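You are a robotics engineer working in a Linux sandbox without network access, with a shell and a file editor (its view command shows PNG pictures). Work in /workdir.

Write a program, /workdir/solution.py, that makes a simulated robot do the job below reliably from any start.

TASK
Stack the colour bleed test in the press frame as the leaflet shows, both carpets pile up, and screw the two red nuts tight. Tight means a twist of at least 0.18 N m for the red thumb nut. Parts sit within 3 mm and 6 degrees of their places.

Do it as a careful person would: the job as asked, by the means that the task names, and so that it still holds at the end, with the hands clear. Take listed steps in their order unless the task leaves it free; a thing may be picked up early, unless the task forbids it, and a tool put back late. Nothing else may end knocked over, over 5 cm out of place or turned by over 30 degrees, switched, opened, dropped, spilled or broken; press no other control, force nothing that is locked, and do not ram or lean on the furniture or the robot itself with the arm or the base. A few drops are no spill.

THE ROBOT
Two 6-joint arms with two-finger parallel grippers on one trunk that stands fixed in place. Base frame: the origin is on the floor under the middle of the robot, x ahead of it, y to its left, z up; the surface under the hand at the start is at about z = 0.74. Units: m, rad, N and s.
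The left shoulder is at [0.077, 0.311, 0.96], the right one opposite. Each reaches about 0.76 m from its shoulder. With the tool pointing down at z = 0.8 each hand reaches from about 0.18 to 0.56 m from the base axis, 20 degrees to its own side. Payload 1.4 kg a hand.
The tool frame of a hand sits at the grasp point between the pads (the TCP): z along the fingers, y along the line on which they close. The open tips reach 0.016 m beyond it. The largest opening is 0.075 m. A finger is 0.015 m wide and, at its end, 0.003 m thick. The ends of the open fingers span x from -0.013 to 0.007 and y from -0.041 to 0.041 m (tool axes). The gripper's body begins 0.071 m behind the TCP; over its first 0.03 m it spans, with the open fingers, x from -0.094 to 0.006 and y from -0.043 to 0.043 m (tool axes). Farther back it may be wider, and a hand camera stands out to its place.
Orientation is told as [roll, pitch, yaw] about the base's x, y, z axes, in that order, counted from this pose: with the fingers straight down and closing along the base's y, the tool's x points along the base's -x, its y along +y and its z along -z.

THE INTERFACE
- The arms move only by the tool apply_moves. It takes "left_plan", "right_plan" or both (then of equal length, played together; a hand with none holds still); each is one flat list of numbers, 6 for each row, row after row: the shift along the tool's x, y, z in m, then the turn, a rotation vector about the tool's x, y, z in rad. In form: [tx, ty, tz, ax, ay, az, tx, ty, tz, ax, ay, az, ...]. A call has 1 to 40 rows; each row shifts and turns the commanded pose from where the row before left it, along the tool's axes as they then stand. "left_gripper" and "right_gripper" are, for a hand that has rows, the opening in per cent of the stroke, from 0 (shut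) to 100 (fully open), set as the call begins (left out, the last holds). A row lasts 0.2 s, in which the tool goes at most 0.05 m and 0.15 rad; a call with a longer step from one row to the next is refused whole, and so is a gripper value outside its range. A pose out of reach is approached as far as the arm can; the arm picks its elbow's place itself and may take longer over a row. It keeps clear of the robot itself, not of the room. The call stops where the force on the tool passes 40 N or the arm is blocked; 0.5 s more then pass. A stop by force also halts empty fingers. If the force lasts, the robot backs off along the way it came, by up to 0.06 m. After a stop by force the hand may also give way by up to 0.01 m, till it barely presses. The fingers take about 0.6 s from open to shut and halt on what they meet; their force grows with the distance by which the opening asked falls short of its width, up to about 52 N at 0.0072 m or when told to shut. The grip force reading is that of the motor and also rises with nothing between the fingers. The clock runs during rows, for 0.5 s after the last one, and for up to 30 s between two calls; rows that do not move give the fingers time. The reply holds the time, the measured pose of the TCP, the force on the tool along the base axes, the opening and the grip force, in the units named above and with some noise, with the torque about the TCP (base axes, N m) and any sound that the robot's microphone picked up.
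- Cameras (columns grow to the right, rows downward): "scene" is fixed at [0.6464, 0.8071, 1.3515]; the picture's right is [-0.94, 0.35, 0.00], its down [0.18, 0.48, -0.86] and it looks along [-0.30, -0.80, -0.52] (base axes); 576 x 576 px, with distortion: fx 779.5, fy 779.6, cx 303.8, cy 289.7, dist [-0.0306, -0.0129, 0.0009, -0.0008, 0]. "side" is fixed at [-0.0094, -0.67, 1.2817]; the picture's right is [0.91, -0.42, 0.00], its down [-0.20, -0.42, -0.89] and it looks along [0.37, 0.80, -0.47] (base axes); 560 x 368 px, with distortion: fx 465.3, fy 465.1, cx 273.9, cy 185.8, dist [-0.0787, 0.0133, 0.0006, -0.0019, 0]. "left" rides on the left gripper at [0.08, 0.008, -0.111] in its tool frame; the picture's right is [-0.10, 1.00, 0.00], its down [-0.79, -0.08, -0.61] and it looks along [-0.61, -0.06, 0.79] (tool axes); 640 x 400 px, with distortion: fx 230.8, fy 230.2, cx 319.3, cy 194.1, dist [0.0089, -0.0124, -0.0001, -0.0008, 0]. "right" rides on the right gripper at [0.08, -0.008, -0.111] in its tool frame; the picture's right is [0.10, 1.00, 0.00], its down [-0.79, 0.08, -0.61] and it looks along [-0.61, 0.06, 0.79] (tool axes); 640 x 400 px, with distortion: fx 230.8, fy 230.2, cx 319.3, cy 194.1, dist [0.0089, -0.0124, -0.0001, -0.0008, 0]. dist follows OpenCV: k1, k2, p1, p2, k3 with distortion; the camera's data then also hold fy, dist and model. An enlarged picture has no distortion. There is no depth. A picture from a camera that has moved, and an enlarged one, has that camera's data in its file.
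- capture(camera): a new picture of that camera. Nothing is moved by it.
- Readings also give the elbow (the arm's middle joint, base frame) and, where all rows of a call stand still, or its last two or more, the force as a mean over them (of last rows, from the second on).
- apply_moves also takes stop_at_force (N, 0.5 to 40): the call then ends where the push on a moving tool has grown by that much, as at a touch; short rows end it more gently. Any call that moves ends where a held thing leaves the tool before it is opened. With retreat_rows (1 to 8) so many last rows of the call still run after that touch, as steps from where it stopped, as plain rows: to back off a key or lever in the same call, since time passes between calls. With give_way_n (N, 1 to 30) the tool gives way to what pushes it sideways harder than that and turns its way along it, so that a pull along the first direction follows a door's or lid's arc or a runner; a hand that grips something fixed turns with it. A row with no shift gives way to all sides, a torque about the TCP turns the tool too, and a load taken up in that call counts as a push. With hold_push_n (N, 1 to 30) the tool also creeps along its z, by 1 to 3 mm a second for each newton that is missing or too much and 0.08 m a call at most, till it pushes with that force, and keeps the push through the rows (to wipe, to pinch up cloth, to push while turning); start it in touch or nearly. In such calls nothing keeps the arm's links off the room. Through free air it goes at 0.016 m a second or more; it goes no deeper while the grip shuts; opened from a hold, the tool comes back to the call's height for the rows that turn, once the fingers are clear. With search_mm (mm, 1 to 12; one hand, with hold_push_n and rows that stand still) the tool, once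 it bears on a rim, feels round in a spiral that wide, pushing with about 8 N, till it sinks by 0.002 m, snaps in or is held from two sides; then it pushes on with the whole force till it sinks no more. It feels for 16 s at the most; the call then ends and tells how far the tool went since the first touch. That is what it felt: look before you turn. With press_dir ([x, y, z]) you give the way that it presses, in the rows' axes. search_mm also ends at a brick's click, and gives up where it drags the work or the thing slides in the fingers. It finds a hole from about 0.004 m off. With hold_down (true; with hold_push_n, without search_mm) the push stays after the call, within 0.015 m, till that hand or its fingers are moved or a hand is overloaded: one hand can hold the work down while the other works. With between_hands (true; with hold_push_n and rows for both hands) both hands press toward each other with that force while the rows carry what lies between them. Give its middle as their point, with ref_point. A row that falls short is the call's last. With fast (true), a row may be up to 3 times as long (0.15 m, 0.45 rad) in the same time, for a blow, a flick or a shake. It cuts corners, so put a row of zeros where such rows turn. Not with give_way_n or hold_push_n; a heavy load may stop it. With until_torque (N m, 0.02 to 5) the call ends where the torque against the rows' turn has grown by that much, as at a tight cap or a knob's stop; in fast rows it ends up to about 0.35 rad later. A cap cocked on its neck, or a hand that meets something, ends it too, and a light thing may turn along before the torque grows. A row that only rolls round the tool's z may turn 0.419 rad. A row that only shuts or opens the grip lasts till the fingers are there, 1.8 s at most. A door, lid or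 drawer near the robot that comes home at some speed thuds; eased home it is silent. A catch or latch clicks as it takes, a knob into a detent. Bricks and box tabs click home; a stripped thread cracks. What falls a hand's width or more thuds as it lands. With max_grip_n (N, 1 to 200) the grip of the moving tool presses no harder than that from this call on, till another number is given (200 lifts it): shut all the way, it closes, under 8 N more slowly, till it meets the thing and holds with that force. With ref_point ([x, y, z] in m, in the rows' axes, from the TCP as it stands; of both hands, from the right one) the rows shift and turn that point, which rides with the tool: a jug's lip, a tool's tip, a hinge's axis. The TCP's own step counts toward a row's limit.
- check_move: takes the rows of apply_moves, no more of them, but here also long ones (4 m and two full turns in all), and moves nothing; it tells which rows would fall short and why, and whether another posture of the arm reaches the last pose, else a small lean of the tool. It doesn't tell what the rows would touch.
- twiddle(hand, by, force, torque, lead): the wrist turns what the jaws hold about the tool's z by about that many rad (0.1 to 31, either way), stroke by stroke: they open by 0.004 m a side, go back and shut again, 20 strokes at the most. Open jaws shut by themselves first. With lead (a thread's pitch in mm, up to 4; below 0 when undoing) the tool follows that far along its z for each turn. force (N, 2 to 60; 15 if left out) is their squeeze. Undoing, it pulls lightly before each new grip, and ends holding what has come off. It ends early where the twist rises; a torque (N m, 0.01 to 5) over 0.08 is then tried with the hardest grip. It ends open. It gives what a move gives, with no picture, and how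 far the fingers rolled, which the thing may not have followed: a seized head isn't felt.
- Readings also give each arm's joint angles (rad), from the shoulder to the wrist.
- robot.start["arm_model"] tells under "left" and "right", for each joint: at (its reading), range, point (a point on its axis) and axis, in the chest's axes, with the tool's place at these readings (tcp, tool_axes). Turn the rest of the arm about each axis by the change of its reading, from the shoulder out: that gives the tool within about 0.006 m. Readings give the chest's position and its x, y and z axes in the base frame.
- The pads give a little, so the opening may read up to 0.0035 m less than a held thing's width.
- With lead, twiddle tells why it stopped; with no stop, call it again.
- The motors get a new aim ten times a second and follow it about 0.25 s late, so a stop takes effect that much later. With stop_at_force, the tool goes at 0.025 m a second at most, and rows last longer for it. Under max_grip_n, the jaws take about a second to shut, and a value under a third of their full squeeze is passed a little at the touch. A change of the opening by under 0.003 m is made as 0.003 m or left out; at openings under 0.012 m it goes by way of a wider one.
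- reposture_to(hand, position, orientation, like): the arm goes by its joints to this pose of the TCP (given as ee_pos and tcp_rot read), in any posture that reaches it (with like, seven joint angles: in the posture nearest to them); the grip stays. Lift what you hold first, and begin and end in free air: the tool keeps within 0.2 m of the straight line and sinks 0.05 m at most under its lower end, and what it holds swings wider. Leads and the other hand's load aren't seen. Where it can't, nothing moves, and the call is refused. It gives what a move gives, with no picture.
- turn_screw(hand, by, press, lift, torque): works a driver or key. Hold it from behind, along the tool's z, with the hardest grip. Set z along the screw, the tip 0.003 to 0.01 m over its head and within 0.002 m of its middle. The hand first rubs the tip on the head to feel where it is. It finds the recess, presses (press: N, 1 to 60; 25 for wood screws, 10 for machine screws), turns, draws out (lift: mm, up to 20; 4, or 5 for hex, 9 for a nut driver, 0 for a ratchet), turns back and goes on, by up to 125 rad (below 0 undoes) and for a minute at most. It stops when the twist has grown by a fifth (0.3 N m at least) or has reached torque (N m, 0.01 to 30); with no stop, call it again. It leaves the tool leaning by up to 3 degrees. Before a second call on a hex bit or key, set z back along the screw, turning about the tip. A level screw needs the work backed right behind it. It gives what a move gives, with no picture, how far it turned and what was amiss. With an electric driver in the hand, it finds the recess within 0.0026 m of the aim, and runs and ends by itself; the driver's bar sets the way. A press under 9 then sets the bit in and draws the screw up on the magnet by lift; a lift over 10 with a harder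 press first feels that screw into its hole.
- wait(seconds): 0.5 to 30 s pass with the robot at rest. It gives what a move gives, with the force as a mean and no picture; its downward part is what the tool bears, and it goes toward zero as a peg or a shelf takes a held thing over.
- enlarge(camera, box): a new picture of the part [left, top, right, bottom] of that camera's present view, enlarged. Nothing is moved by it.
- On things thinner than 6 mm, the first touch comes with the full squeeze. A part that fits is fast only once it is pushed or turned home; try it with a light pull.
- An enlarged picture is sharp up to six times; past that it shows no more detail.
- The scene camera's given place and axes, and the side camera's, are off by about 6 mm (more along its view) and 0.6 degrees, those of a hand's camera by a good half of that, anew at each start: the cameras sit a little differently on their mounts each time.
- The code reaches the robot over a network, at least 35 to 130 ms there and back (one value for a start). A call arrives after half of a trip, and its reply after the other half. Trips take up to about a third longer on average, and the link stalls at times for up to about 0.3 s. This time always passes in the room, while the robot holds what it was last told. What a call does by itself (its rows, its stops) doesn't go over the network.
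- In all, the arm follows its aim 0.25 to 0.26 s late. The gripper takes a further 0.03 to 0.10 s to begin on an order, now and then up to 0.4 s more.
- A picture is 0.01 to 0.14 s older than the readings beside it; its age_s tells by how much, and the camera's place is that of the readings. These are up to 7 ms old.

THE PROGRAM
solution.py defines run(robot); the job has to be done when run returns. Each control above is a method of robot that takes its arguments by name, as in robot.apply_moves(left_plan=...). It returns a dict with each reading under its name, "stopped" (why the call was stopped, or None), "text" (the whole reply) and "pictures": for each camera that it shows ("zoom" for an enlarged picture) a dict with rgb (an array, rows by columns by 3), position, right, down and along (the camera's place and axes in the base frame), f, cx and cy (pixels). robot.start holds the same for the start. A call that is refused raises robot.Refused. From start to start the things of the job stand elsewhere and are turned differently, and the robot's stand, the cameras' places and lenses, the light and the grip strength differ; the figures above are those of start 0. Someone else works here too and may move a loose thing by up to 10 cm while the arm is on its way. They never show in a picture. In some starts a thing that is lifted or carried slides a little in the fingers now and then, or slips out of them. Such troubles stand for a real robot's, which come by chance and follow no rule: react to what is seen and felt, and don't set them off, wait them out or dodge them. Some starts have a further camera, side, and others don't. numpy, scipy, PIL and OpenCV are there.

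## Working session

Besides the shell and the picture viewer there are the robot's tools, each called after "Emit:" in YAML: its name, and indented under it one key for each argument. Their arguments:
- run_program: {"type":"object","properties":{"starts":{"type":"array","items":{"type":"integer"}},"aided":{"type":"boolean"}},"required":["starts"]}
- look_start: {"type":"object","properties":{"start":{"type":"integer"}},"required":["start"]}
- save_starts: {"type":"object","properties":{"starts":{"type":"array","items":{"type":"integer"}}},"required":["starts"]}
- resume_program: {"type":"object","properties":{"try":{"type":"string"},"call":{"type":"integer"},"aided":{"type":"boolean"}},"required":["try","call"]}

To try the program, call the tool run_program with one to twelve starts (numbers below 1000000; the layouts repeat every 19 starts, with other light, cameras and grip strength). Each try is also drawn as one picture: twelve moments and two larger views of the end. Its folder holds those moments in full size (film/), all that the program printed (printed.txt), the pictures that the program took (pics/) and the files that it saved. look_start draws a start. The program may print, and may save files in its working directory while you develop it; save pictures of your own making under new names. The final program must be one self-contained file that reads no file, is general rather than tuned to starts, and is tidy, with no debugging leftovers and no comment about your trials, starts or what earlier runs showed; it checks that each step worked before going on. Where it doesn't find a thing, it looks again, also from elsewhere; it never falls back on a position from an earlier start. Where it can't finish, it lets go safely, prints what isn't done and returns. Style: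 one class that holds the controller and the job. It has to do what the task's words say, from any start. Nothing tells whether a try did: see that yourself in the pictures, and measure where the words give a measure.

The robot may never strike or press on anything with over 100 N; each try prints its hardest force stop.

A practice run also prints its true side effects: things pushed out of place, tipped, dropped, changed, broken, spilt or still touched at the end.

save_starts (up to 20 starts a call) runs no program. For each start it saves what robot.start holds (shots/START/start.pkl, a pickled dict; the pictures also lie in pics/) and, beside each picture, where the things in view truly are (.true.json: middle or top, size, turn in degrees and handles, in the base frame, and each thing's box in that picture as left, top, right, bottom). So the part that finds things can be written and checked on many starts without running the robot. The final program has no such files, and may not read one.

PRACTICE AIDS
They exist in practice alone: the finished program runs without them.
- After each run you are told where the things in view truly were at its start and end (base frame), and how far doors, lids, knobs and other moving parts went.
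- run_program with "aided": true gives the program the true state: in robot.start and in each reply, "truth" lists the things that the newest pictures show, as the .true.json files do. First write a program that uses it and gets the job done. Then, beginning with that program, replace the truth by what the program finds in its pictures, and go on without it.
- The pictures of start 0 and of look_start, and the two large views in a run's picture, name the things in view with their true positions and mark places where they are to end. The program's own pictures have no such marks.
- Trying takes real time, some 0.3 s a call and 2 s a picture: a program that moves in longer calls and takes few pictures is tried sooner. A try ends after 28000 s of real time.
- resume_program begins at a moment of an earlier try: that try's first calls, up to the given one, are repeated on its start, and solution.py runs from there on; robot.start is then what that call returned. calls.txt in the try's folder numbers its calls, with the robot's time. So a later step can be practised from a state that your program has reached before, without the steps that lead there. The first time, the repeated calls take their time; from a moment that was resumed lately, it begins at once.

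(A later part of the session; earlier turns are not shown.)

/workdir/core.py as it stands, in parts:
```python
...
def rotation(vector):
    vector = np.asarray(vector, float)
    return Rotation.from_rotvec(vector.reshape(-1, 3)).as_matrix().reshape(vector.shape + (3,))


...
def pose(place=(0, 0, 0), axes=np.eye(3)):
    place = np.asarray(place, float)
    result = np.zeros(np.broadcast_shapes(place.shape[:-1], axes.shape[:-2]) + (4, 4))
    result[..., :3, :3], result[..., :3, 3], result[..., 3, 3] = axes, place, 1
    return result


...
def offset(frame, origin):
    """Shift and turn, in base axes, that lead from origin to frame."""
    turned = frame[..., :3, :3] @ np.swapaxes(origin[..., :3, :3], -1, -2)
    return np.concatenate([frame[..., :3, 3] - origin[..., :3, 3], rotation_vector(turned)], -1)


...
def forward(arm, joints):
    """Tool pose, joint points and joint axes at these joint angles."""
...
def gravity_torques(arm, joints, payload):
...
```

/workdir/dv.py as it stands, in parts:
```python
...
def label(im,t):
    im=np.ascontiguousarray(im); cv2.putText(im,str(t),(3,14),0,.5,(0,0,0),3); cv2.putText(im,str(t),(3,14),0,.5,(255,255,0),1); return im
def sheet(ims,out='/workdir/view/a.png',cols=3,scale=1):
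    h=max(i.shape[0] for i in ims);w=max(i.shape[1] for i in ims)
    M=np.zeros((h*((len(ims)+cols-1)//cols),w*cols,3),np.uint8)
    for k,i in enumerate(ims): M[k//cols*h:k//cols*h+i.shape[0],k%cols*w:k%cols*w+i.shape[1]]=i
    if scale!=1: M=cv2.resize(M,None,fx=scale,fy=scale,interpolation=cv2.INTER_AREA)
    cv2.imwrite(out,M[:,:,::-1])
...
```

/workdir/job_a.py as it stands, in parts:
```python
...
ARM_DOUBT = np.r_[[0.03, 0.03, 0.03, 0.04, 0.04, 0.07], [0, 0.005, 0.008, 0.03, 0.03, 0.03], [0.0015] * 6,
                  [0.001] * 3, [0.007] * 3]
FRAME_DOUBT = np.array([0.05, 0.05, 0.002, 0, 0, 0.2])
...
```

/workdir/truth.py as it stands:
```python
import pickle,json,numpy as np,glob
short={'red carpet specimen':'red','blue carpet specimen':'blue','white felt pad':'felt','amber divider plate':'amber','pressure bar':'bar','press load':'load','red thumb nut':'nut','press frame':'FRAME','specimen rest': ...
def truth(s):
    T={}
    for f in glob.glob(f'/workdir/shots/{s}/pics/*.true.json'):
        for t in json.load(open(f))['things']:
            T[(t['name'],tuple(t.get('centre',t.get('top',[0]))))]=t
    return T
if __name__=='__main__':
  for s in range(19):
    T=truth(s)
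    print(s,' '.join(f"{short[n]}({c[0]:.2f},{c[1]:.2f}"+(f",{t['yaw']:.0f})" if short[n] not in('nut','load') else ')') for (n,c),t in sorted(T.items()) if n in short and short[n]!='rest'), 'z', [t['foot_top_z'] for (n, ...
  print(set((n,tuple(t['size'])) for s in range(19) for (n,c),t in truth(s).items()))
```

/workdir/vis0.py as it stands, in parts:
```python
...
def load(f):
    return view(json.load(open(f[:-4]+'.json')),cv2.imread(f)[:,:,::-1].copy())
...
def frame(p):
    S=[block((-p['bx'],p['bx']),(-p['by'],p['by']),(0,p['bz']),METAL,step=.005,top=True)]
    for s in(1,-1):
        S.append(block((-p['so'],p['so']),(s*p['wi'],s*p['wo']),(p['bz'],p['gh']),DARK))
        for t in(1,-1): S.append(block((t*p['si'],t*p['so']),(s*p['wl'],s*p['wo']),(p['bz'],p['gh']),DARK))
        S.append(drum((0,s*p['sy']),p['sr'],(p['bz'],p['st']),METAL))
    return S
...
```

```bash
cd /workdir && cat dv.py && cat t15.py && cat t16.py && cat e5.py && cat t13.py
```

```text
import json,pickle,glob,sys,time
import lib
from lib import *
np.set_printoptions(precision=4,suppress=True,linewidth=200)
def loadpic(f):
    p=json.load(open(f[:-4]+'.json')); p['rgb']=cv2.imread(f)[:,:,::-1].copy(); return p
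def rpose(r,h): return pose(r[h+'_ee_pos'],Rotation.from_euler('xyz',r[h+'_tcp_rot']).as_matrix()@POINTING_DOWN)
def dots(v,line,im=None,k=1,col=None):
    if im is None: im=cv2.resize(v.rgb,None,fx=k,fy=k,interpolation=cv2.INTER_CUBIC)
    for i,u in enumerate(line.spots):
        c=col or ((0,255,0) if not hasattr(line,'support') or line.support[i]>.5 else (255,0,255))
        cv2.circle(im,tuple((((u+.5)*k-.5)*16).astype(int)),12,c,-1,cv2.LINE_AA,4)
    return im
def label(im,t):
    im=np.ascontiguousarray(im); cv2.putText(im,str(t),(3,14),0,.5,(0,0,0),3); cv2.putText(im,str(t),(3,14),0,.5,(255,255,0),1); return im
def sheet(ims,out='/workdir/view/a.png',cols=3,scale=1):
    h=max(i.shape[0] for i in ims);w=max(i.shape[1] for i in ims)
    M=np.zeros((h*((len(ims)+cols-1)//cols),w*cols,3),np.uint8)
    for k,i in enumerate(ims): M[k//cols*h:k//cols*h+i.shape[0],k%cols*w:k%cols*w+i.shape[1]]=i
    if scale!=1: M=cv2.resize(M,None,fx=scale,fy=scale,interpolation=cv2.INTER_AREA)
    cv2.imwrite(out,M[:,:,::-1])
def views(run): return pickle.load(open(run+'/views.pkl','rb'))
def toview(d,camera=None):
    v=prepared(dict(rgb=cv2.imdecode(d['jpg'],1),f=d['focal'][0],fy=d['focal'][1],cx=d['centre'][0],cy=d['centre'][1]),d['camera'] if camera is None else camera); return v
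def jobof(run,name='state'):
    j=BleedTestJob.__new__(BleedTestJob); j.__dict__.update(pickle.load(open(f'{run}/{name}.pkl','rb'))); return j
import truth as _truth
def true_things(s,frame):
    """truth of layout s in my frame: list of (kind,pose of foot)"""
    T=_truth.truth(s%19); Fc=[c for n,c in T if n=='press frame'][0]; M=frame@inverse(pose([Fc[0],Fc[1],.74])); out=[]
    for (n,c),t in T.items():
        k=_truth.short.get(n,n)
        if k in('red','blue','felt','amber','bar','load','nut','leaflet'): out.append((k,M@pose([c[0],c[1],t['foot_top_z'][0]])@turn(2,np.radians(t['yaw']+90))))
    return out
def recal(j,d):
    h=j.hands[d['hand']=='right']; tool=corrected(h.arm,h.errors,d['joints'],d['ways'],d['payload']); v=toview(d,tool@h.mount); v.hand=(hand_shape(d['opening'],.002),tool); return v
from dv import *
D={}
for run in sorted(glob.glob('runs/010_*')):
    s=int(run.split('start')[1]); j=jobof(run); D[s]=(j,[[],[]])
    for d in views(run):
        i=int(d['hand']=='right'); h=j.hands[i]; v=recal(j,d)
        m=fit(v,FRAME.shape,j.frame.pose,[v.hand]+j.furniture[1:],spread([.006]*3,[.015]*3))
        m=fit(v,FRAME.shape,m.pose,[v.hand]+j.furniture[1:],spread([.003]*3,[.01]*3))
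        if m.score>.72 and len(m.line.spots)>200 and not(D[s][1][i] and np.allclose(D[s][1][i][-1][0],d['joints'],atol=.01)):
            cov=np.linalg.inv(m.information+np.eye(6))+np.diag([.0003**2]*3+[.002**2]*3)
            q2=joints_for(h.arm,nudged(forward(h.arm,d['joints'])[0],d['drift']))
            D[s][1][i].append((d['joints'],q2,d['ways'],inverse(v.camera)@m.pose,np.linalg.inv(np.linalg.cholesky(cov)),d['full']))
pickle.dump(D,open('cal1.pkl','wb'))
from dv import *
import copy
np.set_printoptions(precision=1)
D=pickle.load(open('cal1.pkl','rb'))
names=dict(z=6,f=6,b=6,seat=6,base=6,ln=3,gain=6,s1=6,c1=6,s2=6,c2=6,quad=6)
ix={};n=0
for k,v in names.items(): ix[k]=slice(n,n+v); n+=v
def model(arm,x,q,w):
    g={k:x[...,v] for k,v in ix.items()}; dq=q-[.4,.7,1.3,.8,1.5,0]
    qq=q+g['z']+g['f']*gravity_torques(arm,q,0.)-g['b']*w+g['gain']*dq+g['s1']*np.sin(q)+g['c1']*np.cos(q)+g['s2']*np.sin(2*q)+g['c2']*np.cos(2*q)+g['quad']*dq**2
    T,P,A=forward(arm,qq); p=arm.points[0]
    sh=sum(g['ln'][...,i,None]*(P[...,i+2,:]-P[...,i+1,:])/np.linalg.norm(P[...,i+2,:]-P[...,i+1,:],axis=-1,keepdims=True) for i in range(3))
    return pose(p+g['base'][...,:3],rotation(g['base'][...,3:]))@pose(-p)@pose(sh)@T@pose(g['seat'][...,:3],rotation(g['seat'][...,3:]))
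def go(j,S,sig,use=1):
    Dd=np.r_[FRAME_DOUBT,sig,sig]; act=np.flatnonzero(Dd); u=np.zeros(len(Dd))
    def res(U):
        X=U*Dd; out=[];raw=[]
        for i,h in enumerate(j.hands):
            a=list(map(np.array,zip(*S[i]))); F=pose(j.frame.pose[:3,3]+X[:,:3],rotation(X[:,3:6])@j.frame.pose[:3,:3])
            r=offset(model(h.arm,X[:,None,6+i*n:6+(i+1)*n],a[use],a[2])@h.mount@a[3],F[:,None]); raw.append(r[0]); out.append((a[4]@r[...,None]).reshape(len(U),-1))
        return np.hstack(out),np.vstack(raw)
    for it in range(3):
        r,raw=res(u+np.vstack([0*u,1e-3*np.eye(len(u))[act]])); J=(r[1:]-r[0])/1e-3; H=J@J.T+np.eye(len(act)); u[act]-=np.linalg.solve(H,J@r[0]+u[act])
    r,raw=res(u[None]); return (u*Dd)[6:].reshape(2,n),(r**2).sum()+(u**2).sum(),np.linalg.slogdet(H)[1],raw
base=np.zeros(n); base[:24]=ARM_DOUBT
def test(name,ch,use=1,base=base):
    sig=base.copy()
    for k,v in ch.items(): sig[ix[k]]=v
    R=[go(j,S,sig,use) for j,S in D.values()]; X=np.vstack([r[0] for r in R])*1e3; raw=np.vstack([r[3] for r in R])
    print(name,'cost',[round(r[1]) for r in R],'evid',round(np.mean([r[1]+r[2] for r in R])),np.sqrt((raw**2).mean(0))*1e3,*[f'\n      {k} {X[:,ix[k]].mean(0)} {X[:,ix[k]].std(0)}' for k in ch]); return R
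if __name__=='__main__':
    print([[len(a) for a in S] for j,S in D.values()])
    test('old joints',{},0); test('base',{})
    for k,v in dict(f=[0,.01,.02,.06,.06,.06],b=.004,seat=[.005]*3+[.01]*3,base=[.005]*3+[.02]*3,ln=.004,gain=.03).items(): test(k,{k:v})
    test('sin1',dict(s1=.03,c1=.03)); test('sin2',dict(s2=.015,c2=.015))
def body(s):
    h=s.hands[1]; s.park(s.hands[0]); rng=np.random.default_rng(0); out={}
    LAG=np.array([3,4.5,4,2.5,4.5,4.5])*1e-3
    def go(knots,speed=.01):
        c=forward(h.arm,paced(h.arm,np.array([joints_for(h.arm,h.command)]+list(knots)),speed))[0]; s.send(h,c)
    def J(T): return joints_for(h.arm,T)
    for trial in range(6):
        G=hand_pose((.38+.02*trial,-.1+.03*trial,.86),1.5,.3+.04*trial); d=np.r_[rng.normal(0,.002,3),rng.normal(0,.008,3)]
        for mode in 'ABC':
            go([J(raised(G,.05))+.05,J(raised(G,.03)),J(G)],.03)
            goal=nudged(s.read_pose(h),d); E=[]
            down=np.sign(J(raised(G,-.01))-J(G)); down[[0,4,5]]=-1; ways=down.copy()
            for i in range(5):
                e=offset(goal,s.read_pose(h)); gain=1 if i<1 else .8
                e[3:]*=1 if i<1 else .5
                new=J(nudged(h.command,e*gain))
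                if mode=='A': go([new])
                if mode=='B': go([new-.018*down,new],.003)
                if mode=='C':
                    step=new-J(h.command); w=np.where(abs(step)>.0015,np.sign(step),ways); go([new+(w-ways)*LAG*.6]); ways=w
                E.append(offset(s.read_pose(h),goal))
            new=J(raised(h.command,-.008)); w=np.where([0,1,1,1,0,0],down,ways)
            go([new+(mode=='C')*(w-ways)*LAG*.6],.003); E.append(offset(s.read_pose(h),raised(goal,-.008)))
            out.setdefault(mode,[]).append(E)
    pickle.dump(out,open('servo.pkl','wb'))
def run(robot): guarded(Dev(robot),body)
from dv import *
np.set_printoptions(precision=1)
K=dict(red=RED_CARPET,blue=BLUE_CARPET,felt=FELT_PAD,amber=AMBER_PLATE,bar=BAR,load=LOAD,nut=NUT,leaflet=LEAFLET)
def table(v):
    t,seen=top_view(v,TABLE); seen&=(GRID[...,0]>.28)&(GRID[...,0]<.5)&(abs(GRID[...,1])<.33); return np.median(t[seen],0)
for run in sorted(glob.glob('runs/010_*')):
    s=int(run.split('start')[1]); j=jobof(run); T=true_things(s,j.frame.pose); V=[]; t0=time.time(); fr=[]
    for d in views(run):
        if d['full']:
            v=recal(j,d); v.blinds=[v.hand]+j.furniture[1:]; v.table=table(v); V.append(v)
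            h=j.hands[d['hand']=='right']; tool=forward(h.arm,d['joints'])[0]; u=toview(d,tool@h.stated_mount); u.blinds=[(hand_shape(.075,.006),tool)]+j.furniture[1:]; u.table=table(u)
            c=candidates([u],FRAME,TABLE); fr.append(''.join('%s%d'%('+' if np.linalg.norm(p[:2,3]-j.frame.pose[:2,3])<.045 else '-',sc*10) for sc,p in c) or '.')
    out=[]
    for k,kd in K.items():
        c=candidates(V,kd,TABLE+(REST_TOP if kd.probes is PAD_PROBES else 0)); tr=[p for n,p in T if n==k]
        if k=='leaflet': out.append('leaf %.2f %.3f %.0f'%(c[0][0],c[0][1][0,3],np.degrees(heading(c[0][1])))+(' (%.0f,%.0f)'%((inverse(tr[0])@c[0][1])[0,3]*1e3,np.degrees(heading(tr[0]))) if tr else '')); continue
        e=[min(np.linalg.norm(p[:2,3]-q[:2,3]) for q in tr)*1e3 if tr else -1 for sc,p in c]
        out.append(k+':'+','.join('%d/%s'%(sc*100,'%.0f'%x if x<20 else 'X') for (sc,p),x in zip(c,e)))
    print(s,' '.join(out),'|',' '.join(fr),round(time.time()-t0,1))
```

View /workdir/start0/pics/000_scene.png

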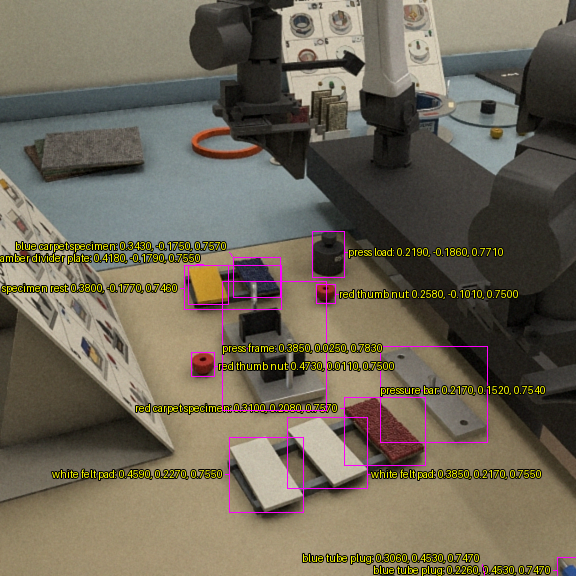

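```bash
cd /workdir && cat > t17.py <<'E'
from dv import *
np.set_printoptions(precision=1)
D=pickle.load(open('cal1.pkl','rb'))
names=dict(z=6,f=6,b=6,seat=6,base=6,bf=2,ln=3,gain=6,s1=6,c1=6,tf=2)
ix={};n=0
for k,v in names.items(): ix[k]=slice(n,n+v); n+=v
def model(arm,x,q,w):
    g={k:x[...,v] for k,v in ix.items()}; dq=q-[.4,.7,1.3,.8,1.5,0]
    tq=gravity_torques(arm,q,0.)
    qq=q+g['z']+g['f']*tq-g['b']*w+g['gain']*dq+g['s1']*np.sin(q)+g['c1']*np.cos(q)
    T,P,A=forward(arm,qq); p=arm.points[0]
    sh=sum(g['ln'][...,i,None]*(P[...,i+2,:]-P[...,i+1,:])/np.linalg.norm(P[...,i+2,:]-P[...,i+1,:],axis=-1,keepdims=True) for i in range(3))
    rv=g['base'][...,3:]+g['bf'][...,:1]*tq[...,1:2]*A[...,1,:]
    return pose(p+g['base'][...,:3],rotation(rv))@pose(-p)@pose(sh)@T@pose(g['seat'][...,:3],rotation(g['seat'][...,3:]))
def go(j,S,sig,mean,use=1):
    Dd=np.r_[FRAME_DOUBT,sig,sig]; M=np.r_[np.zeros(6),mean,mean]; act=np.flatnonzero(Dd); u=np.zeros(len(Dd))
    def res(U):
        X=U*Dd+M; out=[];raw=[]
        for i,h in enumerate(j.hands):
            a=list(map(np.array,zip(*S[i]))); F=pose(j.frame.pose[:3,3]+X[:,:3],rotation(X[:,3:6])@j.frame.pose[:3,:3])
            r=offset(model(h.arm,X[:,None,6+i*n:6+(i+1)*n],a[use],a[2])@h.mount@a[3],F[:,None]); raw.append(r[0]); out.append((a[4]@r[...,None])[...,0])
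        return np.concatenate(out,1),np.vstack(raw)
    for it in range(6):
        r,raw=res(u+np.vstack([0*u,1e-3*np.eye(len(u))[act]])); w=1/np.sqrt(1+(it>0)*(r[0]**2).sum(1,keepdims=True)/20); r=(r*w).reshape(len(r),-1)
        J=(r[1:]-r[0])/1e-3; H=J@J.T+np.eye(len(act)); u[act]-=np.linalg.solve(H,J@r[0]+u[act])
    r,raw=res(u[None]); c=(r[0]**2).sum(1); return (u*Dd+M)[6:].reshape(2,n),(20*np.log(1+c/20)).sum()+(u**2).sum(),np.linalg.slogdet(H)[1],raw,c
base=np.zeros(n); base[:24]=ARM_DOUBT
def test(name,ch,mu={},use=1,base=base,show=None):
    sig=base.copy(); mean=0*sig
    for k,v in ch.items(): sig[ix[k]]=v
    for k,v in mu.items(): mean[ix[k]]=v
    R=[go(j,S,sig,mean,use) for j,S in D.values()]; X=np.vstack([r[0] for r in R])*1e3; raw=np.vstack([r[3] for r in R])
    print(name,'cost',[round(r[1]) for r in R],'evid',round(np.mean([r[1]+r[2] for r in R]),1),np.median(abs(raw),0)*1.48e3,*[f'\n      {k} L{X[::2,ix[k]].mean(0)} R{X[1::2,ix[k]].mean(0)} sd{X[:,ix[k]].std(0)}' for k in (show or ch)]); return R
if __name__=='__main__':
    test('base',{},show=['f','b','z','seat'])
    test('tilt',dict(base=[0,0,0,.015,.015,0]),show=['base','f','b'])
    test('shift',dict(base=[.005,.005,.005,0,0,0]),show=['base'])
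    test('both',dict(base=[.005,.005,.005,.015,.015,0]),show=['base'])
    test('bf',dict(bf=[.01,0]),show=['bf','f'])
    R=test('gain',dict(base=[0,0,0,.015,.015,0],gain=.02),show=['base','gain'])
    test('sin',dict(base=[0,0,0,.015,.015,0],s1=.015,c1=.015),show=['base','s1','c1'])
    for r in R: print(r[4].round().astype(int))
E
python t17.py
```

```text
base cost [465, 129, 273, 93, 109, 148, 190, 441, 144, 106, 150, 190] evid 412.1 [0.5 0.5 0.7 6.1 6.7 2.4] 
      f L[ 0.   2.  -1.4 10.2 31.  -0.2] R[ 0.   1.6 -1.8 26.3 30.4 -0.6] sd[ 0.   0.8  4.6 19.9 15.6  1.2] 
      b L[2.6 0.5 0.2 0.1 1.2 0.3] R[ 2.7  0.5 -0.1 -0.9  1.2  0.8] sd[0.5 0.7 0.8 1.4 0.5 0.8] 
      z L[  1.8 -16.4  -1.6  30.9  18.7   8.9] R[  0.8 -13.7   2.9  19.9   1.4  11.8] sd[23.8 13.4 20.9 45.9 24.7 31.3] 
      seat L[-0.2 -0.3 -0.   0.4  2.7  0.6] R[-0.1  0.6  0.2 -1.8 -1.3 -1.2] sd[0.6 0.7 0.3 4.3 5.  1.5]
tilt cost [414, 104, 198, 58, 92, 111, 104, 313, 92, 79, 60, 99] evid 369.3 [0.4 0.4 0.5 3.9 4.  2.4] 
      base L[  0.    0.    0.    0.4 -11.    0. ] R[  0.    0.    0.   -5.9 -14.6   0. ] sd[0.  0.  0.  6.2 5.4 0. ] 
      f L[ 0.   1.5 -1.   7.6 29.4  0.1] R[ 0.   1.  -0.9 19.5 21.9 -0.3] sd[ 0.   0.7  5.1 18.8 12.2  1.3] 
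      b L[2.2 0.8 0.2 0.3 0.8 0. ] R[ 2.2  0.9 -0.2 -0.5  0.8  0.2] sd[0.6 0.6 0.8 1.2 0.6 0.8]
shift cost [443, 125, 270, 92, 106, 120, 187, 430, 127, 91, 148, 188] evid 409.7 [0.5 0.4 0.7 6.  6.3 2. ] 
      base L[-0.1 -0.5 -0.8  0.   0.   0. ] R[ 0.1  0.5 -3.3  0.   0.   0. ] sd[1.7 1.7 2.5 0.  0.  0. ]
both cost [398, 101, 196, 57, 90, 81, 103, 297, 82, 65, 55, 98] evid 367.5 [0.4 0.4 0.5 3.7 3.5 2. ] 
      base L[ -0.1  -0.3  -0.2   1.1 -10.3   0. ] R[  0.1   0.4  -1.5  -6.7 -13.7   0. ] sd[1.7 1.7 2.2 6.1 5.8 0. ]
bf cost [457, 120, 258, 93, 108, 140, 185, 423, 142, 92, 150, 185] evid 411.6 [0.5 0.5 0.6 6.2 6.2 2.4] 
      bf L[-3.2  0. ] R[-1.9  0. ] sd[3.9 0. ] 
      f L[ 0.   4.9 -1.3  9.2 34.  -0.3] R[ 0.   3.3 -1.7 25.5 31.6 -0.6] sd[ 0.   4.1  4.5 19.6 13.9  1.3]
gain cost [349, 87, 162, 51, 82, 79, 88, 289, 61, 68, 44, 84] evid 381.7 [0.3 0.4 0.5 3.6 3.6 1.9] 
      base L[ 0.   0.   0.   2.7 -8.1  0. ] R[  0.    0.    0.   -9.2 -10.8   0. ] sd[0.  0.  0.  8.  5.5 0. ] 
      gain L[ -5.8  -7.2  -5.3  -3.1 -12.   -0.1] R[-5.1  3.4  1.8  2.1 -8.6  1.5] sd[ 4.1 10.6  8.   7.6  5.6  1.2]
sin cost [287, 79, 139, 49, 79, 72, 76, 219, 57, 64, 43, 75] evid 372.9 [0.3 0.4 0.5 3.2 3.4 1.9] 
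      base L[ 0.   0.   0.   3.3 -7.8  0. ] R[  0.    0.    0.   -9.6 -10.2   0. ] sd[0.  0.  0.  8.4 5.3 0. ] 
      s1 L[-6.8  2.2  4.   5.9  8.1 -0.2] R[-4.4  0.9 -3.2 -1.6  0.8  1.2] sd[ 4.6  3.8 13.6 15.3  7.2  1.2] 
      c1 L[ 2.7  3.9  4.2  5.  12.2  2.2] R[ 2.4 -0.5 -1.8 -0.1  6.6  3.9] sd[4.2 4.4 7.  5.8 5.6 2.6]
[ 213   30   28    8 1566   13   14  144   10   10    9   30    4    1    1    2    4    1    1    1    3    3    5    2    1]
[10 14  3  1  2  5  5  1  1  1  2  8  2  1  0  3  1  2]
[ 7 11  2  7 13  3 41  3  3  7  3  1  1  8 12  4 20  4  1  3  1 14  1  3  2]
[3 2 4 1 0 0 1 2 1 3 9 1 1 3 2 2 2 2]
[ 3  3  3  3  1  1  1  3  3  4 16  3  4  3  5  0  6  3  7  1  2]
[ 1  2  6  2  1  0  3  1  3  1  1  4  2  4  0  4  1  2  1 10  3  7  2]
[ 2  7  5  4  1  5  2  2  4 13  5  4  1  3  4  2  3  1  2  3  2  3  3  2  1]
[  13    4    1   12 1073    1   96    5    6    6    1    1    9    9    5    2   44   11   13    8    3    3    3    3]
[ 2  4  4  2  1  2  2  3  1 10  5  3  1  1  0  1  0  1  1  0  1  1  0  1]
[2 3 2 1 3 2 3 2 2 2 5 3 5 2 2 2 3 1 1]
[3 1 2 3 4 1 0 1 1 3 1 1 4 1 1 1 1 2 3]
[3 4 5 1 3 4 2 6 3 5 5 2 2 1 1 2 3 3 2 4 3 5 3 3]
```

```bash
cd /workdir && head -30 runs/010_start0/out.txt; head -24 runs/010_start5/out.txt; cat >> t17.py <<'E'
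    np.set_printoptions(precision=3)
    for s,r in zip(D,R):
        if s in(0,5):
            for k,a in enumerate(D[s][1][0][:9]): print(s,k,a[1],(r[3][k]*1e3).round(1),a[5])
E
python t17.py | tail -18
```

```text
frame left 4 0.87 [  9.1 -25.3   4.2 -60.1 -37.5 104.3] drift [-0.6  0.1  0.8 -0.9  1.7 -1.6]
frame left 7 0.86 [  2.3   4.7   0.6  -4.2 -23.1  -2.6] drift [1.  0.3 0.3 1.1 1.2 0.4]
frame left 10 0.83 [-2.6 -0.2  0.7  5.5  5.8  3.1] drift [ 1.3 -0.8  2.2 -4.8 -2.9  0.5]
frame left 13 0.84 [  0.4   0.1   1.4 -10.1   2.7  -1.7] drift [ 0.2  0.7  0.3  0.7 -2.   1.2]
frame left 15 0.49 [ 13.2   0.2  11.9  -8.6 -28.    1.2] drift [-1.9  1.7 -1.7  5.   3.4 -0.1]
frame left 17 0.83 [-15.9  10.9 -15.    6.7  20.6  -1.7] drift [ 1.8 -1.3  3.2 -6.1 -8.6  0.2]
frame left 19 0.86 [ -0.9 -11.9   6.3  -3.7  -2.6  -6.2] drift [-0.9  1.6  0.1 -1.4 -3.3  0.7]
frame left 21 0.85 [  6.1  -4.    4.2 -13.5 -19.   -4.1] drift [-1.   1.4 -0.1 -0.9 -2.5  1.8]
frame left 23 0.84 [-1.3 -2.6  2.2 -4.5  2.2  1.7] drift [-0.8  1.4  0.5 -1.7 -2.7  0.2]
frame right 34 0.86 [ 11.8 -20.1   2.6 -33.6   8.9  31. ] drift [ 0.2 -0.1  0.3 -0.6  0.  -0.1]
frame right 37 0.85 [-1.4 -3.2  0.9 -6.2  2.8  1.8] drift [ 0.5 -0.4  0.1 -1.5 -1.3 -1.1]
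frame right 40 0.85 [ 4.1  0.3 -1.1  3.6  7.4 -3.5] drift [ 0.3 -0.3  0.1 -0.9  0.1 -0.7]
frame right 43 0.86 [-2.2  2.9  0.7  2.2  0.7  2.4] drift [-0.1  0.5 -0.7 -0.7  0.6 -1.3]
frame right 45 0.82 [-1.2 -1.1  3.4  9.4  0.9 -1.9] drift [-0.4  0.5  0.4  0.1  1.2  0. ]
frame right 47 0.86 [-0.2  2.8  0.4  6.3  5.3  2.1] drift [-0.3  0.  -0.1 -1.2  0.1 -1.3]
frame right 49 0.85 [-1.2  1.1 -0.   6.8  8.6 -0.2] drift [-0.5 -0.1  0.  -1.   0.7  0. ]
frame right 51 0.85 [-1.2  0.8 -0.2  2.8  7.3 -0.2] drift [-0.1  0.1 -0.1 -0.6  0.5 -1.4]
left 8 [-28.8 -10.3  27.6  69.8  31.4 -99.3   0.    2.4  -7.3 -73.5  23.7   1.6   3.    1.2  -1.    0.6   2.3  -0.2  -0.5  -1.9  -0.1   3.8   6.7   5.2]
right 8 [ 31.8   5.1  15.4 -30.8  -4.4  38.9   0.    0.5  -5.6  14.9  36.5   0.5   3.6  -1.5  -1.5  -0.5   0.9   0.9  -0.5   0.5   0.   -1.6   9.3  -0.6]
real 87 cpu 5 sim 85.9 calls 60
frame left 4 0.86 [  4.5 -29.7   8.1 -62.7 -60.3  17. ] drift [ 0.1  0.6  0.  -0.8 -0.3 -0. ]
frame left 7 0.84 [  0.7   0.7   0.3   1.4 -11.5   1.4] drift [ 0.2 -0.6 -0.2 -1.8  0.6 -1.6]
frame left 10 0.83 [-1.6  4.8 -0.9  1.3 -0.3 -2.4] drift [ 0.7  0.8 -0.2 -1.2 -0.   2.5]
frame left 13 0.87 [ 1.7 -4.   2.7 -8.4  0.5  2.1] drift [-0.4  1.8 -1.1  4.9  3.7  0.4]
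frame left 15 0.83 [-13.6  12.9 -10.   -4.6  18.6   1.5] drift [ 2.1 -0.5  2.1 -4.1 -4.7 -0.7]
frame left 17 0.85 [ 0.4 -5.1  4.3 -4.4  4.1  4. ] drift [ 0.4 -0.  -0.3  3.7  1.  -4.2]
frame left 19 0.84 [  9.2  -2.5   5.   -8.1 -22.2  -1.4] drift [ 0.9  1.3 -0.5  0.2 -0.8  0.1]
frame left 21 0.86 [ 2.5  0.1  1.8  2.  -2.6 -0.3] drift [ 1.5  1.2 -0.3  4.6  1.4  0.9]
frame right 32 0.84 [  5.1 -20.6   6.5 -45.4  71.4  28.5] drift [-0.2 -0.2  0.1  0.7 -0.   0.3]
frame right 35 0.84 [-1.1 -1.   0.5 -2.8  0.1  2.9] drift [-0.3  0.2  0.1  0.2 -0.  -0.2]
frame right 38 0.84 [ 0.5 -2.6 -2.6 -2.  10.7 -7.5] drift [ 0.1 -0.1 -0.1 -2.   0.3  0. ]
frame right 41 0.86 [ 0.2  2.9 -1.3  3.1  5.1  2.1] drift [-0.2 -0.5  0.1 -1.6 -0.7  0.4]
frame right 43 0.29 [  2.3   6.3  -5.1 -22.6   5.4   4.2] drift [-2.7 -2.2 -2.7 -8.1  6.5 -0. ]
frame right 45 0.84 [ 1.6  2.4  3.  12.5  4.2  2.7] drift [ 0.4 -0.4  0.1 -1.6 -2.5 -0.4]
frame right 47 0.85 [2.7 3.8 0.2 9.8 3.3 0.7] drift [ 0.1  0.1 -0.3 -1.1 -3.6 -0.9]
frame right 49 0.84 [-1.8 -0.7 -0.6  0.5 11.9 -1.4] drift [ 0.3 -0.2 -0.2 -1.2 -3.  -0.6]
left 8 [-69.7 -27.5 -15.2  90.7  15.1 -31.2   0.    4.1   1.2 -58.1  23.7  -1.1   2.9   1.4  -1.   -3.2   1.2   0.   -0.1  -1.4  -0.4  10.9   4.7   3.3]
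right 7 [ 55.9  -1.8  22.8 -82.8   3.8  29.8   0.    0.8  -5.5   2.4  28.2   0.9   3.8  -1.5  -0.   -0.9   0.7   1.4   0.2   0.    0.2  -0.1  -2.    0.3]
real 82 cpu 4 sim 83.0 calls 58
0 0 [0.612 0.854 0.87  1.343 1.619 0.612] [-3.8  1.9 -2.7  3.4  7.7  2. ] False
0 1 [0.706 0.611 1.307 1.124 1.802 1.417] [  1.3   1.   -0.9   7.  -11.7   0.7] False
0 2 [1.046 0.989 0.593 1.37  2.154 1.463] [ 0.8  1.3 -2.5  6.7 -2.9  4. ] False
0 3 [0.366 0.463 1.458 0.998 1.595 0.296] [ 0.4  0.   0.4 -3.2  2.7 -3.6] False
0 4 [0.722 1.058 0.612 1.377 1.549 0.048] [  7.3  -7.    8.7 -22.6 -22.8  -0.1] False
0 5 [0.686 0.041 2.141 0.29  1.492 0.016] [-0.3 -0.1 -1.  -4.8  0.9  3.7] False
0 6 [ 0.988  0.446  1.522  1.03   1.495 -0.447] [-0.5  0.5  1.9  7.7  0.2  3.1] False
0 7 [ 0.536  0.298  1.77   0.753  1.099 -0.855] [ 3.4  0.9  2.6 -0.1 -3.5 -0.1] False
0 8 [ 0.709  0.531  1.544  0.822  1.334 -0.742] [ 0.2 -0.5  0.7 -1.4 -1.2  4.3] False
5 0 [0.731 0.883 0.814 1.31  1.682 0.721] [-0.9  0.1 -0.8  2.6  4.5  2.4] False
5 1 [0.813 0.739 1.092 1.216 1.823 1.519] [ 0.3  0.2 -0.4  3.7 -6.4  1.2] False
5 2 [0.503 0.521 1.36  1.015 1.627 0.355] [ 0.1 -0.1 -0.1 -0.4 -1.1 -1.9] False
5 3 [0.812 1.048 0.607 1.318 1.577 0.042] [-0.1 -0.3  0.8  9.9  8.4  0.8] False
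5 4 [0.833 0.178 2.008 0.267 1.587 0.038] [-6.   4.5 -7.2 -0.9  7.7  1.1] False
5 5 [ 1.075  0.641  1.209  1.12   1.52  -0.456] [-0.1  0.1  0.3 -0.3  4.   0.9] False
5 6 [ 0.67   0.385  1.658  0.698  1.157 -0.8  ] [ 2.7 -0.3  1.7 -2.  -7.6  2.8] False
5 7 [ 0.813  0.667  1.315  0.873  1.375 -0.722] [0.1 0.3 0.8 3.9 2.3 3.2] False
5 8 [0.387 0.262 1.73  1.189 1.51  0.392] [  0.1  -1.2  -0.3 -12.3  -6.4  -1.7] True
```

```bash
cd /workdir && cat truth.py; python - <<'E'
import truth,json
T=truth.truth(0)
for k,t in T.items(): print(k,{a:b for a,b in t.items() if a not in('box','name')})
E
ls runs/005_start0 runs/005_start0/pics | head -80
```

```text
import pickle,json,numpy as np,glob
short={'red carpet specimen':'red','blue carpet specimen':'blue','white felt pad':'felt','amber divider plate':'amber','pressure bar':'bar','press load':'load','red thumb nut':'nut','press frame':'FRAME','specimen rest':'rest'}
def truth(s):
    T={}
    for f in glob.glob(f'/workdir/shots/{s}/pics/*.true.json'):
        for t in json.load(open(f))['things']:
            T[(t['name'],tuple(t.get('centre',t.get('top',[0]))))]=t
    return T
if __name__=='__main__':
  for s in range(19):
    T=truth(s)
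    print(s,' '.join(f"{short[n]}({c[0]:.2f},{c[1]:.2f}"+(f",{t['yaw']:.0f})" if short[n] not in('nut','load') else ')') for (n,c),t in sorted(T.items()) if n in short and short[n]!='rest'), 'z', [t['foot_top_z'] for (n,c),t in T.items() if n=='press frame'],set(t['tilt'] for (n,c),t in T.items() if n in short))
  print(set((n,tuple(t['size'])) for s in range(19) for (n,c),t in truth(s).items()))
('red carpet specimen', (0.31, 0.208, 0.757)) {'centre': [0.31, 0.208, 0.757], 'size': [0.1, 0.044, 0.01], 'yaw': -81.0, 'tilt': 0, 'foot_top_z': [0.752, 0.762]}
('white felt pad', (0.385, 0.217, 0.755)) {'centre': [0.385, 0.217, 0.755], 'size': [0.1, 0.044, 0.006], 'yaw': -80.0, 'tilt': 0, 'foot_top_z': [0.752, 0.758]}
('amber divider plate', (0.418, -0.179, 0.755)) {'centre': [0.418, -0.179, 0.755], 'size': [0.1, 0.044, 0.006], 'yaw': -95.0, 'tilt': 0, 'foot_top_z': [0.752, 0.758]}
('blue carpet specimen', (0.343, -0.175, 0.757)) {'centre': [0.343, -0.175, 0.757], 'size': [0.1, 0.044, 0.01], 'yaw': -91.0, 'tilt': 0, 'foot_top_z': [0.752, 0.762]}
('white felt pad', (0.459, 0.227, 0.755)) {'centre': [0.459, 0.227, 0.755], 'size': [0.1, 0.044, 0.006], 'yaw': -85.0, 'tilt': 0, 'foot_top_z': [0.752, 0.758]}
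('pressure bar', (0.217, 0.152, 0.754)) {'centre': [0.217, 0.152, 0.754], 'size': [0.176, 0.044, 0.028], 'yaw': -86.0, 'tilt': 0, 'foot_top_z': [0.74, 0.768]}
('press load', (0.219, -0.186, 0.771)) {'centre': [0.219, -0.186, 0.771], 'size': [0.05, 0.05, 0.062], 'yaw': -147.0, 'tilt': 0, 'foot_top_z': [0.74, 0.802]}
('red thumb nut', (0.473, 0.011, 0.75)) {'centre': [0.473, 0.011, 0.75], 'size': [0.028, 0.028, 0.02], 'yaw': 32.0, 'tilt': 0, 'foot_top_z': [0.74, 0.76]}
('red thumb nut', (0.258, -0.101, 0.75)) {'centre': [0.258, -0.101, 0.75], 'size': [0.028, 0.028, 0.02], 'yaw': 90.0, 'tilt': 0, 'foot_top_z': [0.74, 0.76]}
('specimen rest', (0.38, -0.177, 0.746)) {'centre': [0.38, -0.177, 0.746], 'size': [0.078, 0.131, 0.012], 'yaw': -93.0, 'tilt': 0, 'foot_top_z': [0.74, 0.752]}
('blue tube plug', (0.226, 0.453, 0.747)) {'centre': [0.226, 0.453, 0.747], 'size': [0.015, 0.015, 0.048], 'yaw': 1.0, 'tilt': 90, 'foot_top_z': [0.739, 0.756]}
('blue tube plug', (0.306, 0.453, 0.747)) {'centre': [0.306, 0.453, 0.747], 'size': [0.015, 0.015, 0.048], 'yaw': 1.0, 'tilt': 90, 'foot_top_z': [0.739, 0.756]}
('press frame', (0.385, 0.025, 0.783)) {'centre': [0.385, 0.025, 0.783], 'size': [0.18, 0.084, 0.086], 'yaw': -90.0, 'tilt': 0, 'foot_top_z': [0.74, 0.826]}
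('green tube plug', (0.266, 0.633, 0.747)) {'centre': [0.266, 0.633, 0.747], 'size': [0.015, 0.015, 0.048], 'yaw': 1.0, 'tilt': 90, 'foot_top_z': [0.739, 0.756]}
('green tube plug', (0.186, 0.633, 0.747)) {'centre': [0.186, 0.633, 0.747], 'size': [0.015, 0.015, 0.048], 'yaw': 1.0, 'tilt': 90, 'foot_top_z': [0.739, 0.756]}
('yellow tube plug', (0.346, 0.633, 0.747)) {'centre': [0.346, 0.633, 0.747], 'size': [0.015, 0.015, 0.048], 'yaw': 1.0, 'tilt': 90, 'foot_top_z': [0.739, 0.756]}
runs/005_start0:
calls.txt
film
film.png
log.pkl
out.txt
pics
printed.txt
solution.py

runs/005_start0/pics:
000_left.json
000_left.png
000_right.json
000_right.png
000_scene.json
000_scene.png
000_side.json
000_side.png
003_zoom.json
003_zoom.png
006_zoom.json
006_zoom.png
008_zoom.json
008_zoom.png
010_zoom.json
010_zoom.png
014_zoom.json
014_zoom.png
015_zoom.json
015_zoom.png
018_zoom.json
018_zoom.png
020_zoom.json
020_zoom.png
022_zoom.json
022_zoom.png
025_zoom.json
025_zoom.png
027_zoom.json
027_zoom.png
030_zoom.json
030_zoom.png
032_zoom.json
032_zoom.png
034_zoom.json
034_zoom.png
037_zoom.json
037_zoom.png
039_zoom.json
039_zoom.png
041_zoom.json
041_zoom.png
045_zoom.json
045_zoom.png
048_zoom.json
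048_zoom.png
050_zoom.json
050_zoom.png
052_zoom.json
052_zoom.png
055_zoom.json
055_zoom.png
057_zoom.json
057_zoom.png
059_zoom.json
059_zoom.png
061_zoom.json
061_zoom.png
```

```bash
cd /workdir && rm -f view/a.png && python - <<'E'
from dv import *
fs=sorted(glob.glob('runs/005_start0/pics/*_zoom.png'))
ims=[label(cv2.imread(f)[:,:,::-1].copy(),f[-12:-9]) for f in fs]
print([i.shape for i in ims][:3])
sheet(ims,cols=5,scale=.42)
E
```

```text
[(397, 640, 3), (397, 640, 3), (397, 640, 3)]
```

View /workdir/view/a.png

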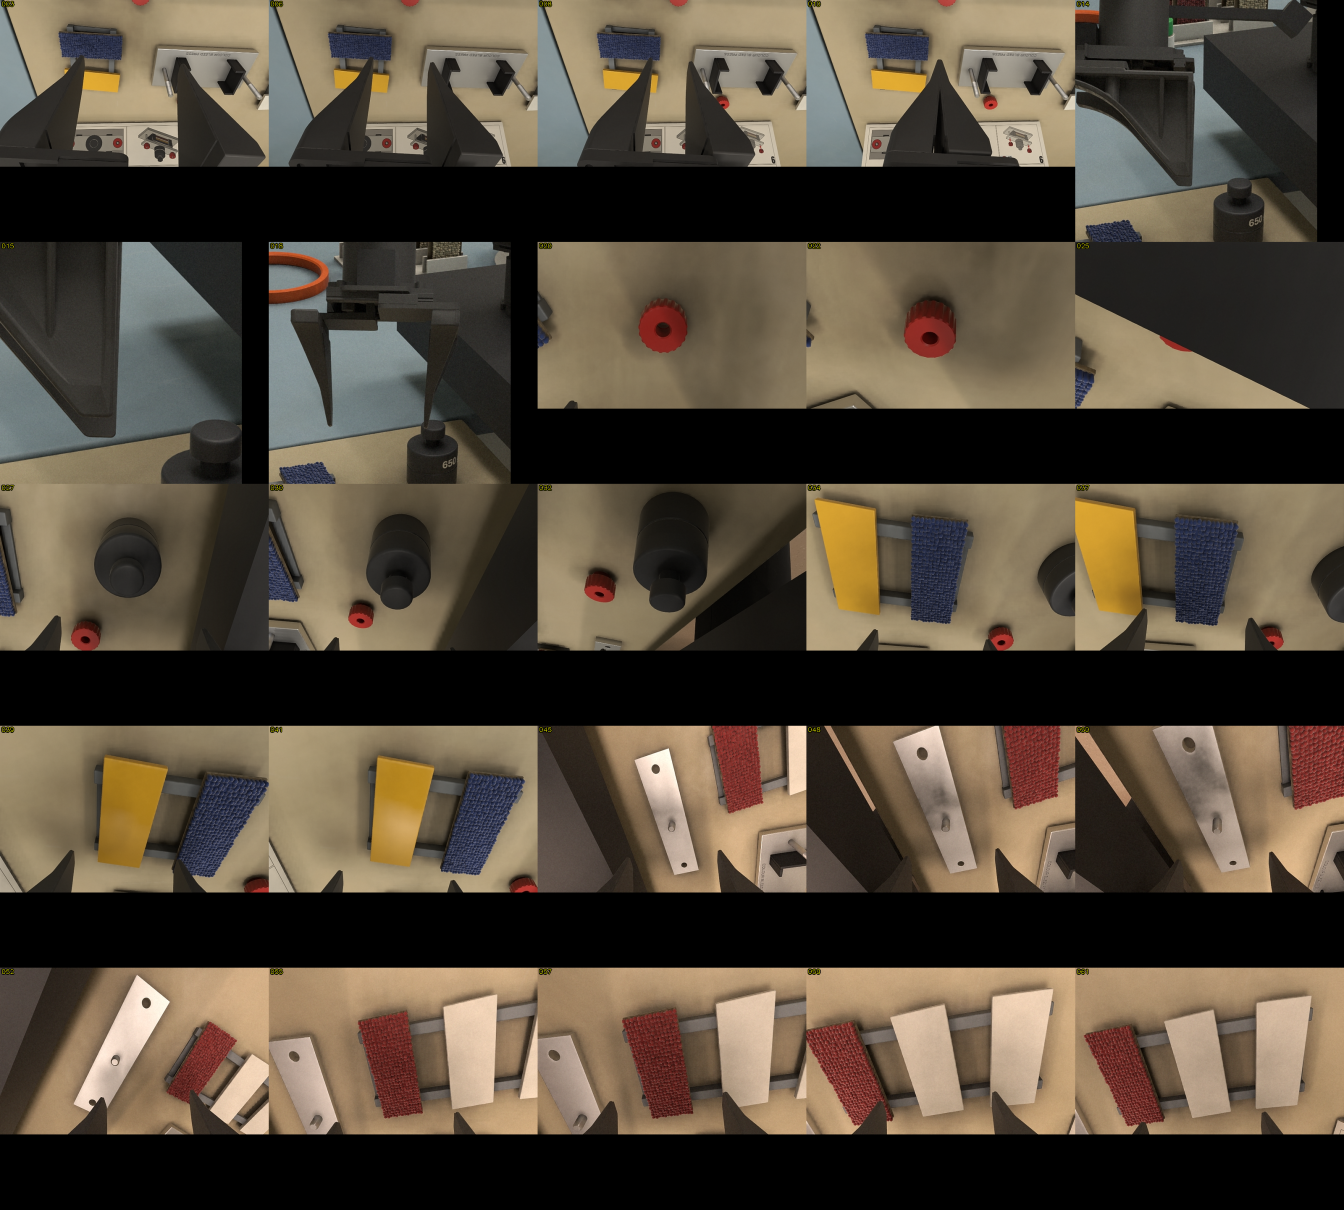

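```bash
cd /workdir && rm -f view/a.png && python - <<'E'
from dv import *
g=lambda n:cv2.imread(f'runs/005_start0/pics/{n:03d}_zoom.png')[:,:,::-1]
f=lambda a:cv2.resize(np.clip(a*1.5,0,255).astype(np.uint8),(400,400),interpolation=cv2.INTER_CUBIC)
sheet([f(g(52)[120:360,380:620]),f(g(27)[90:330,0:240]),f(g(3)[30:230,110:310])],cols=3)
E
```

```text
(no output)
```

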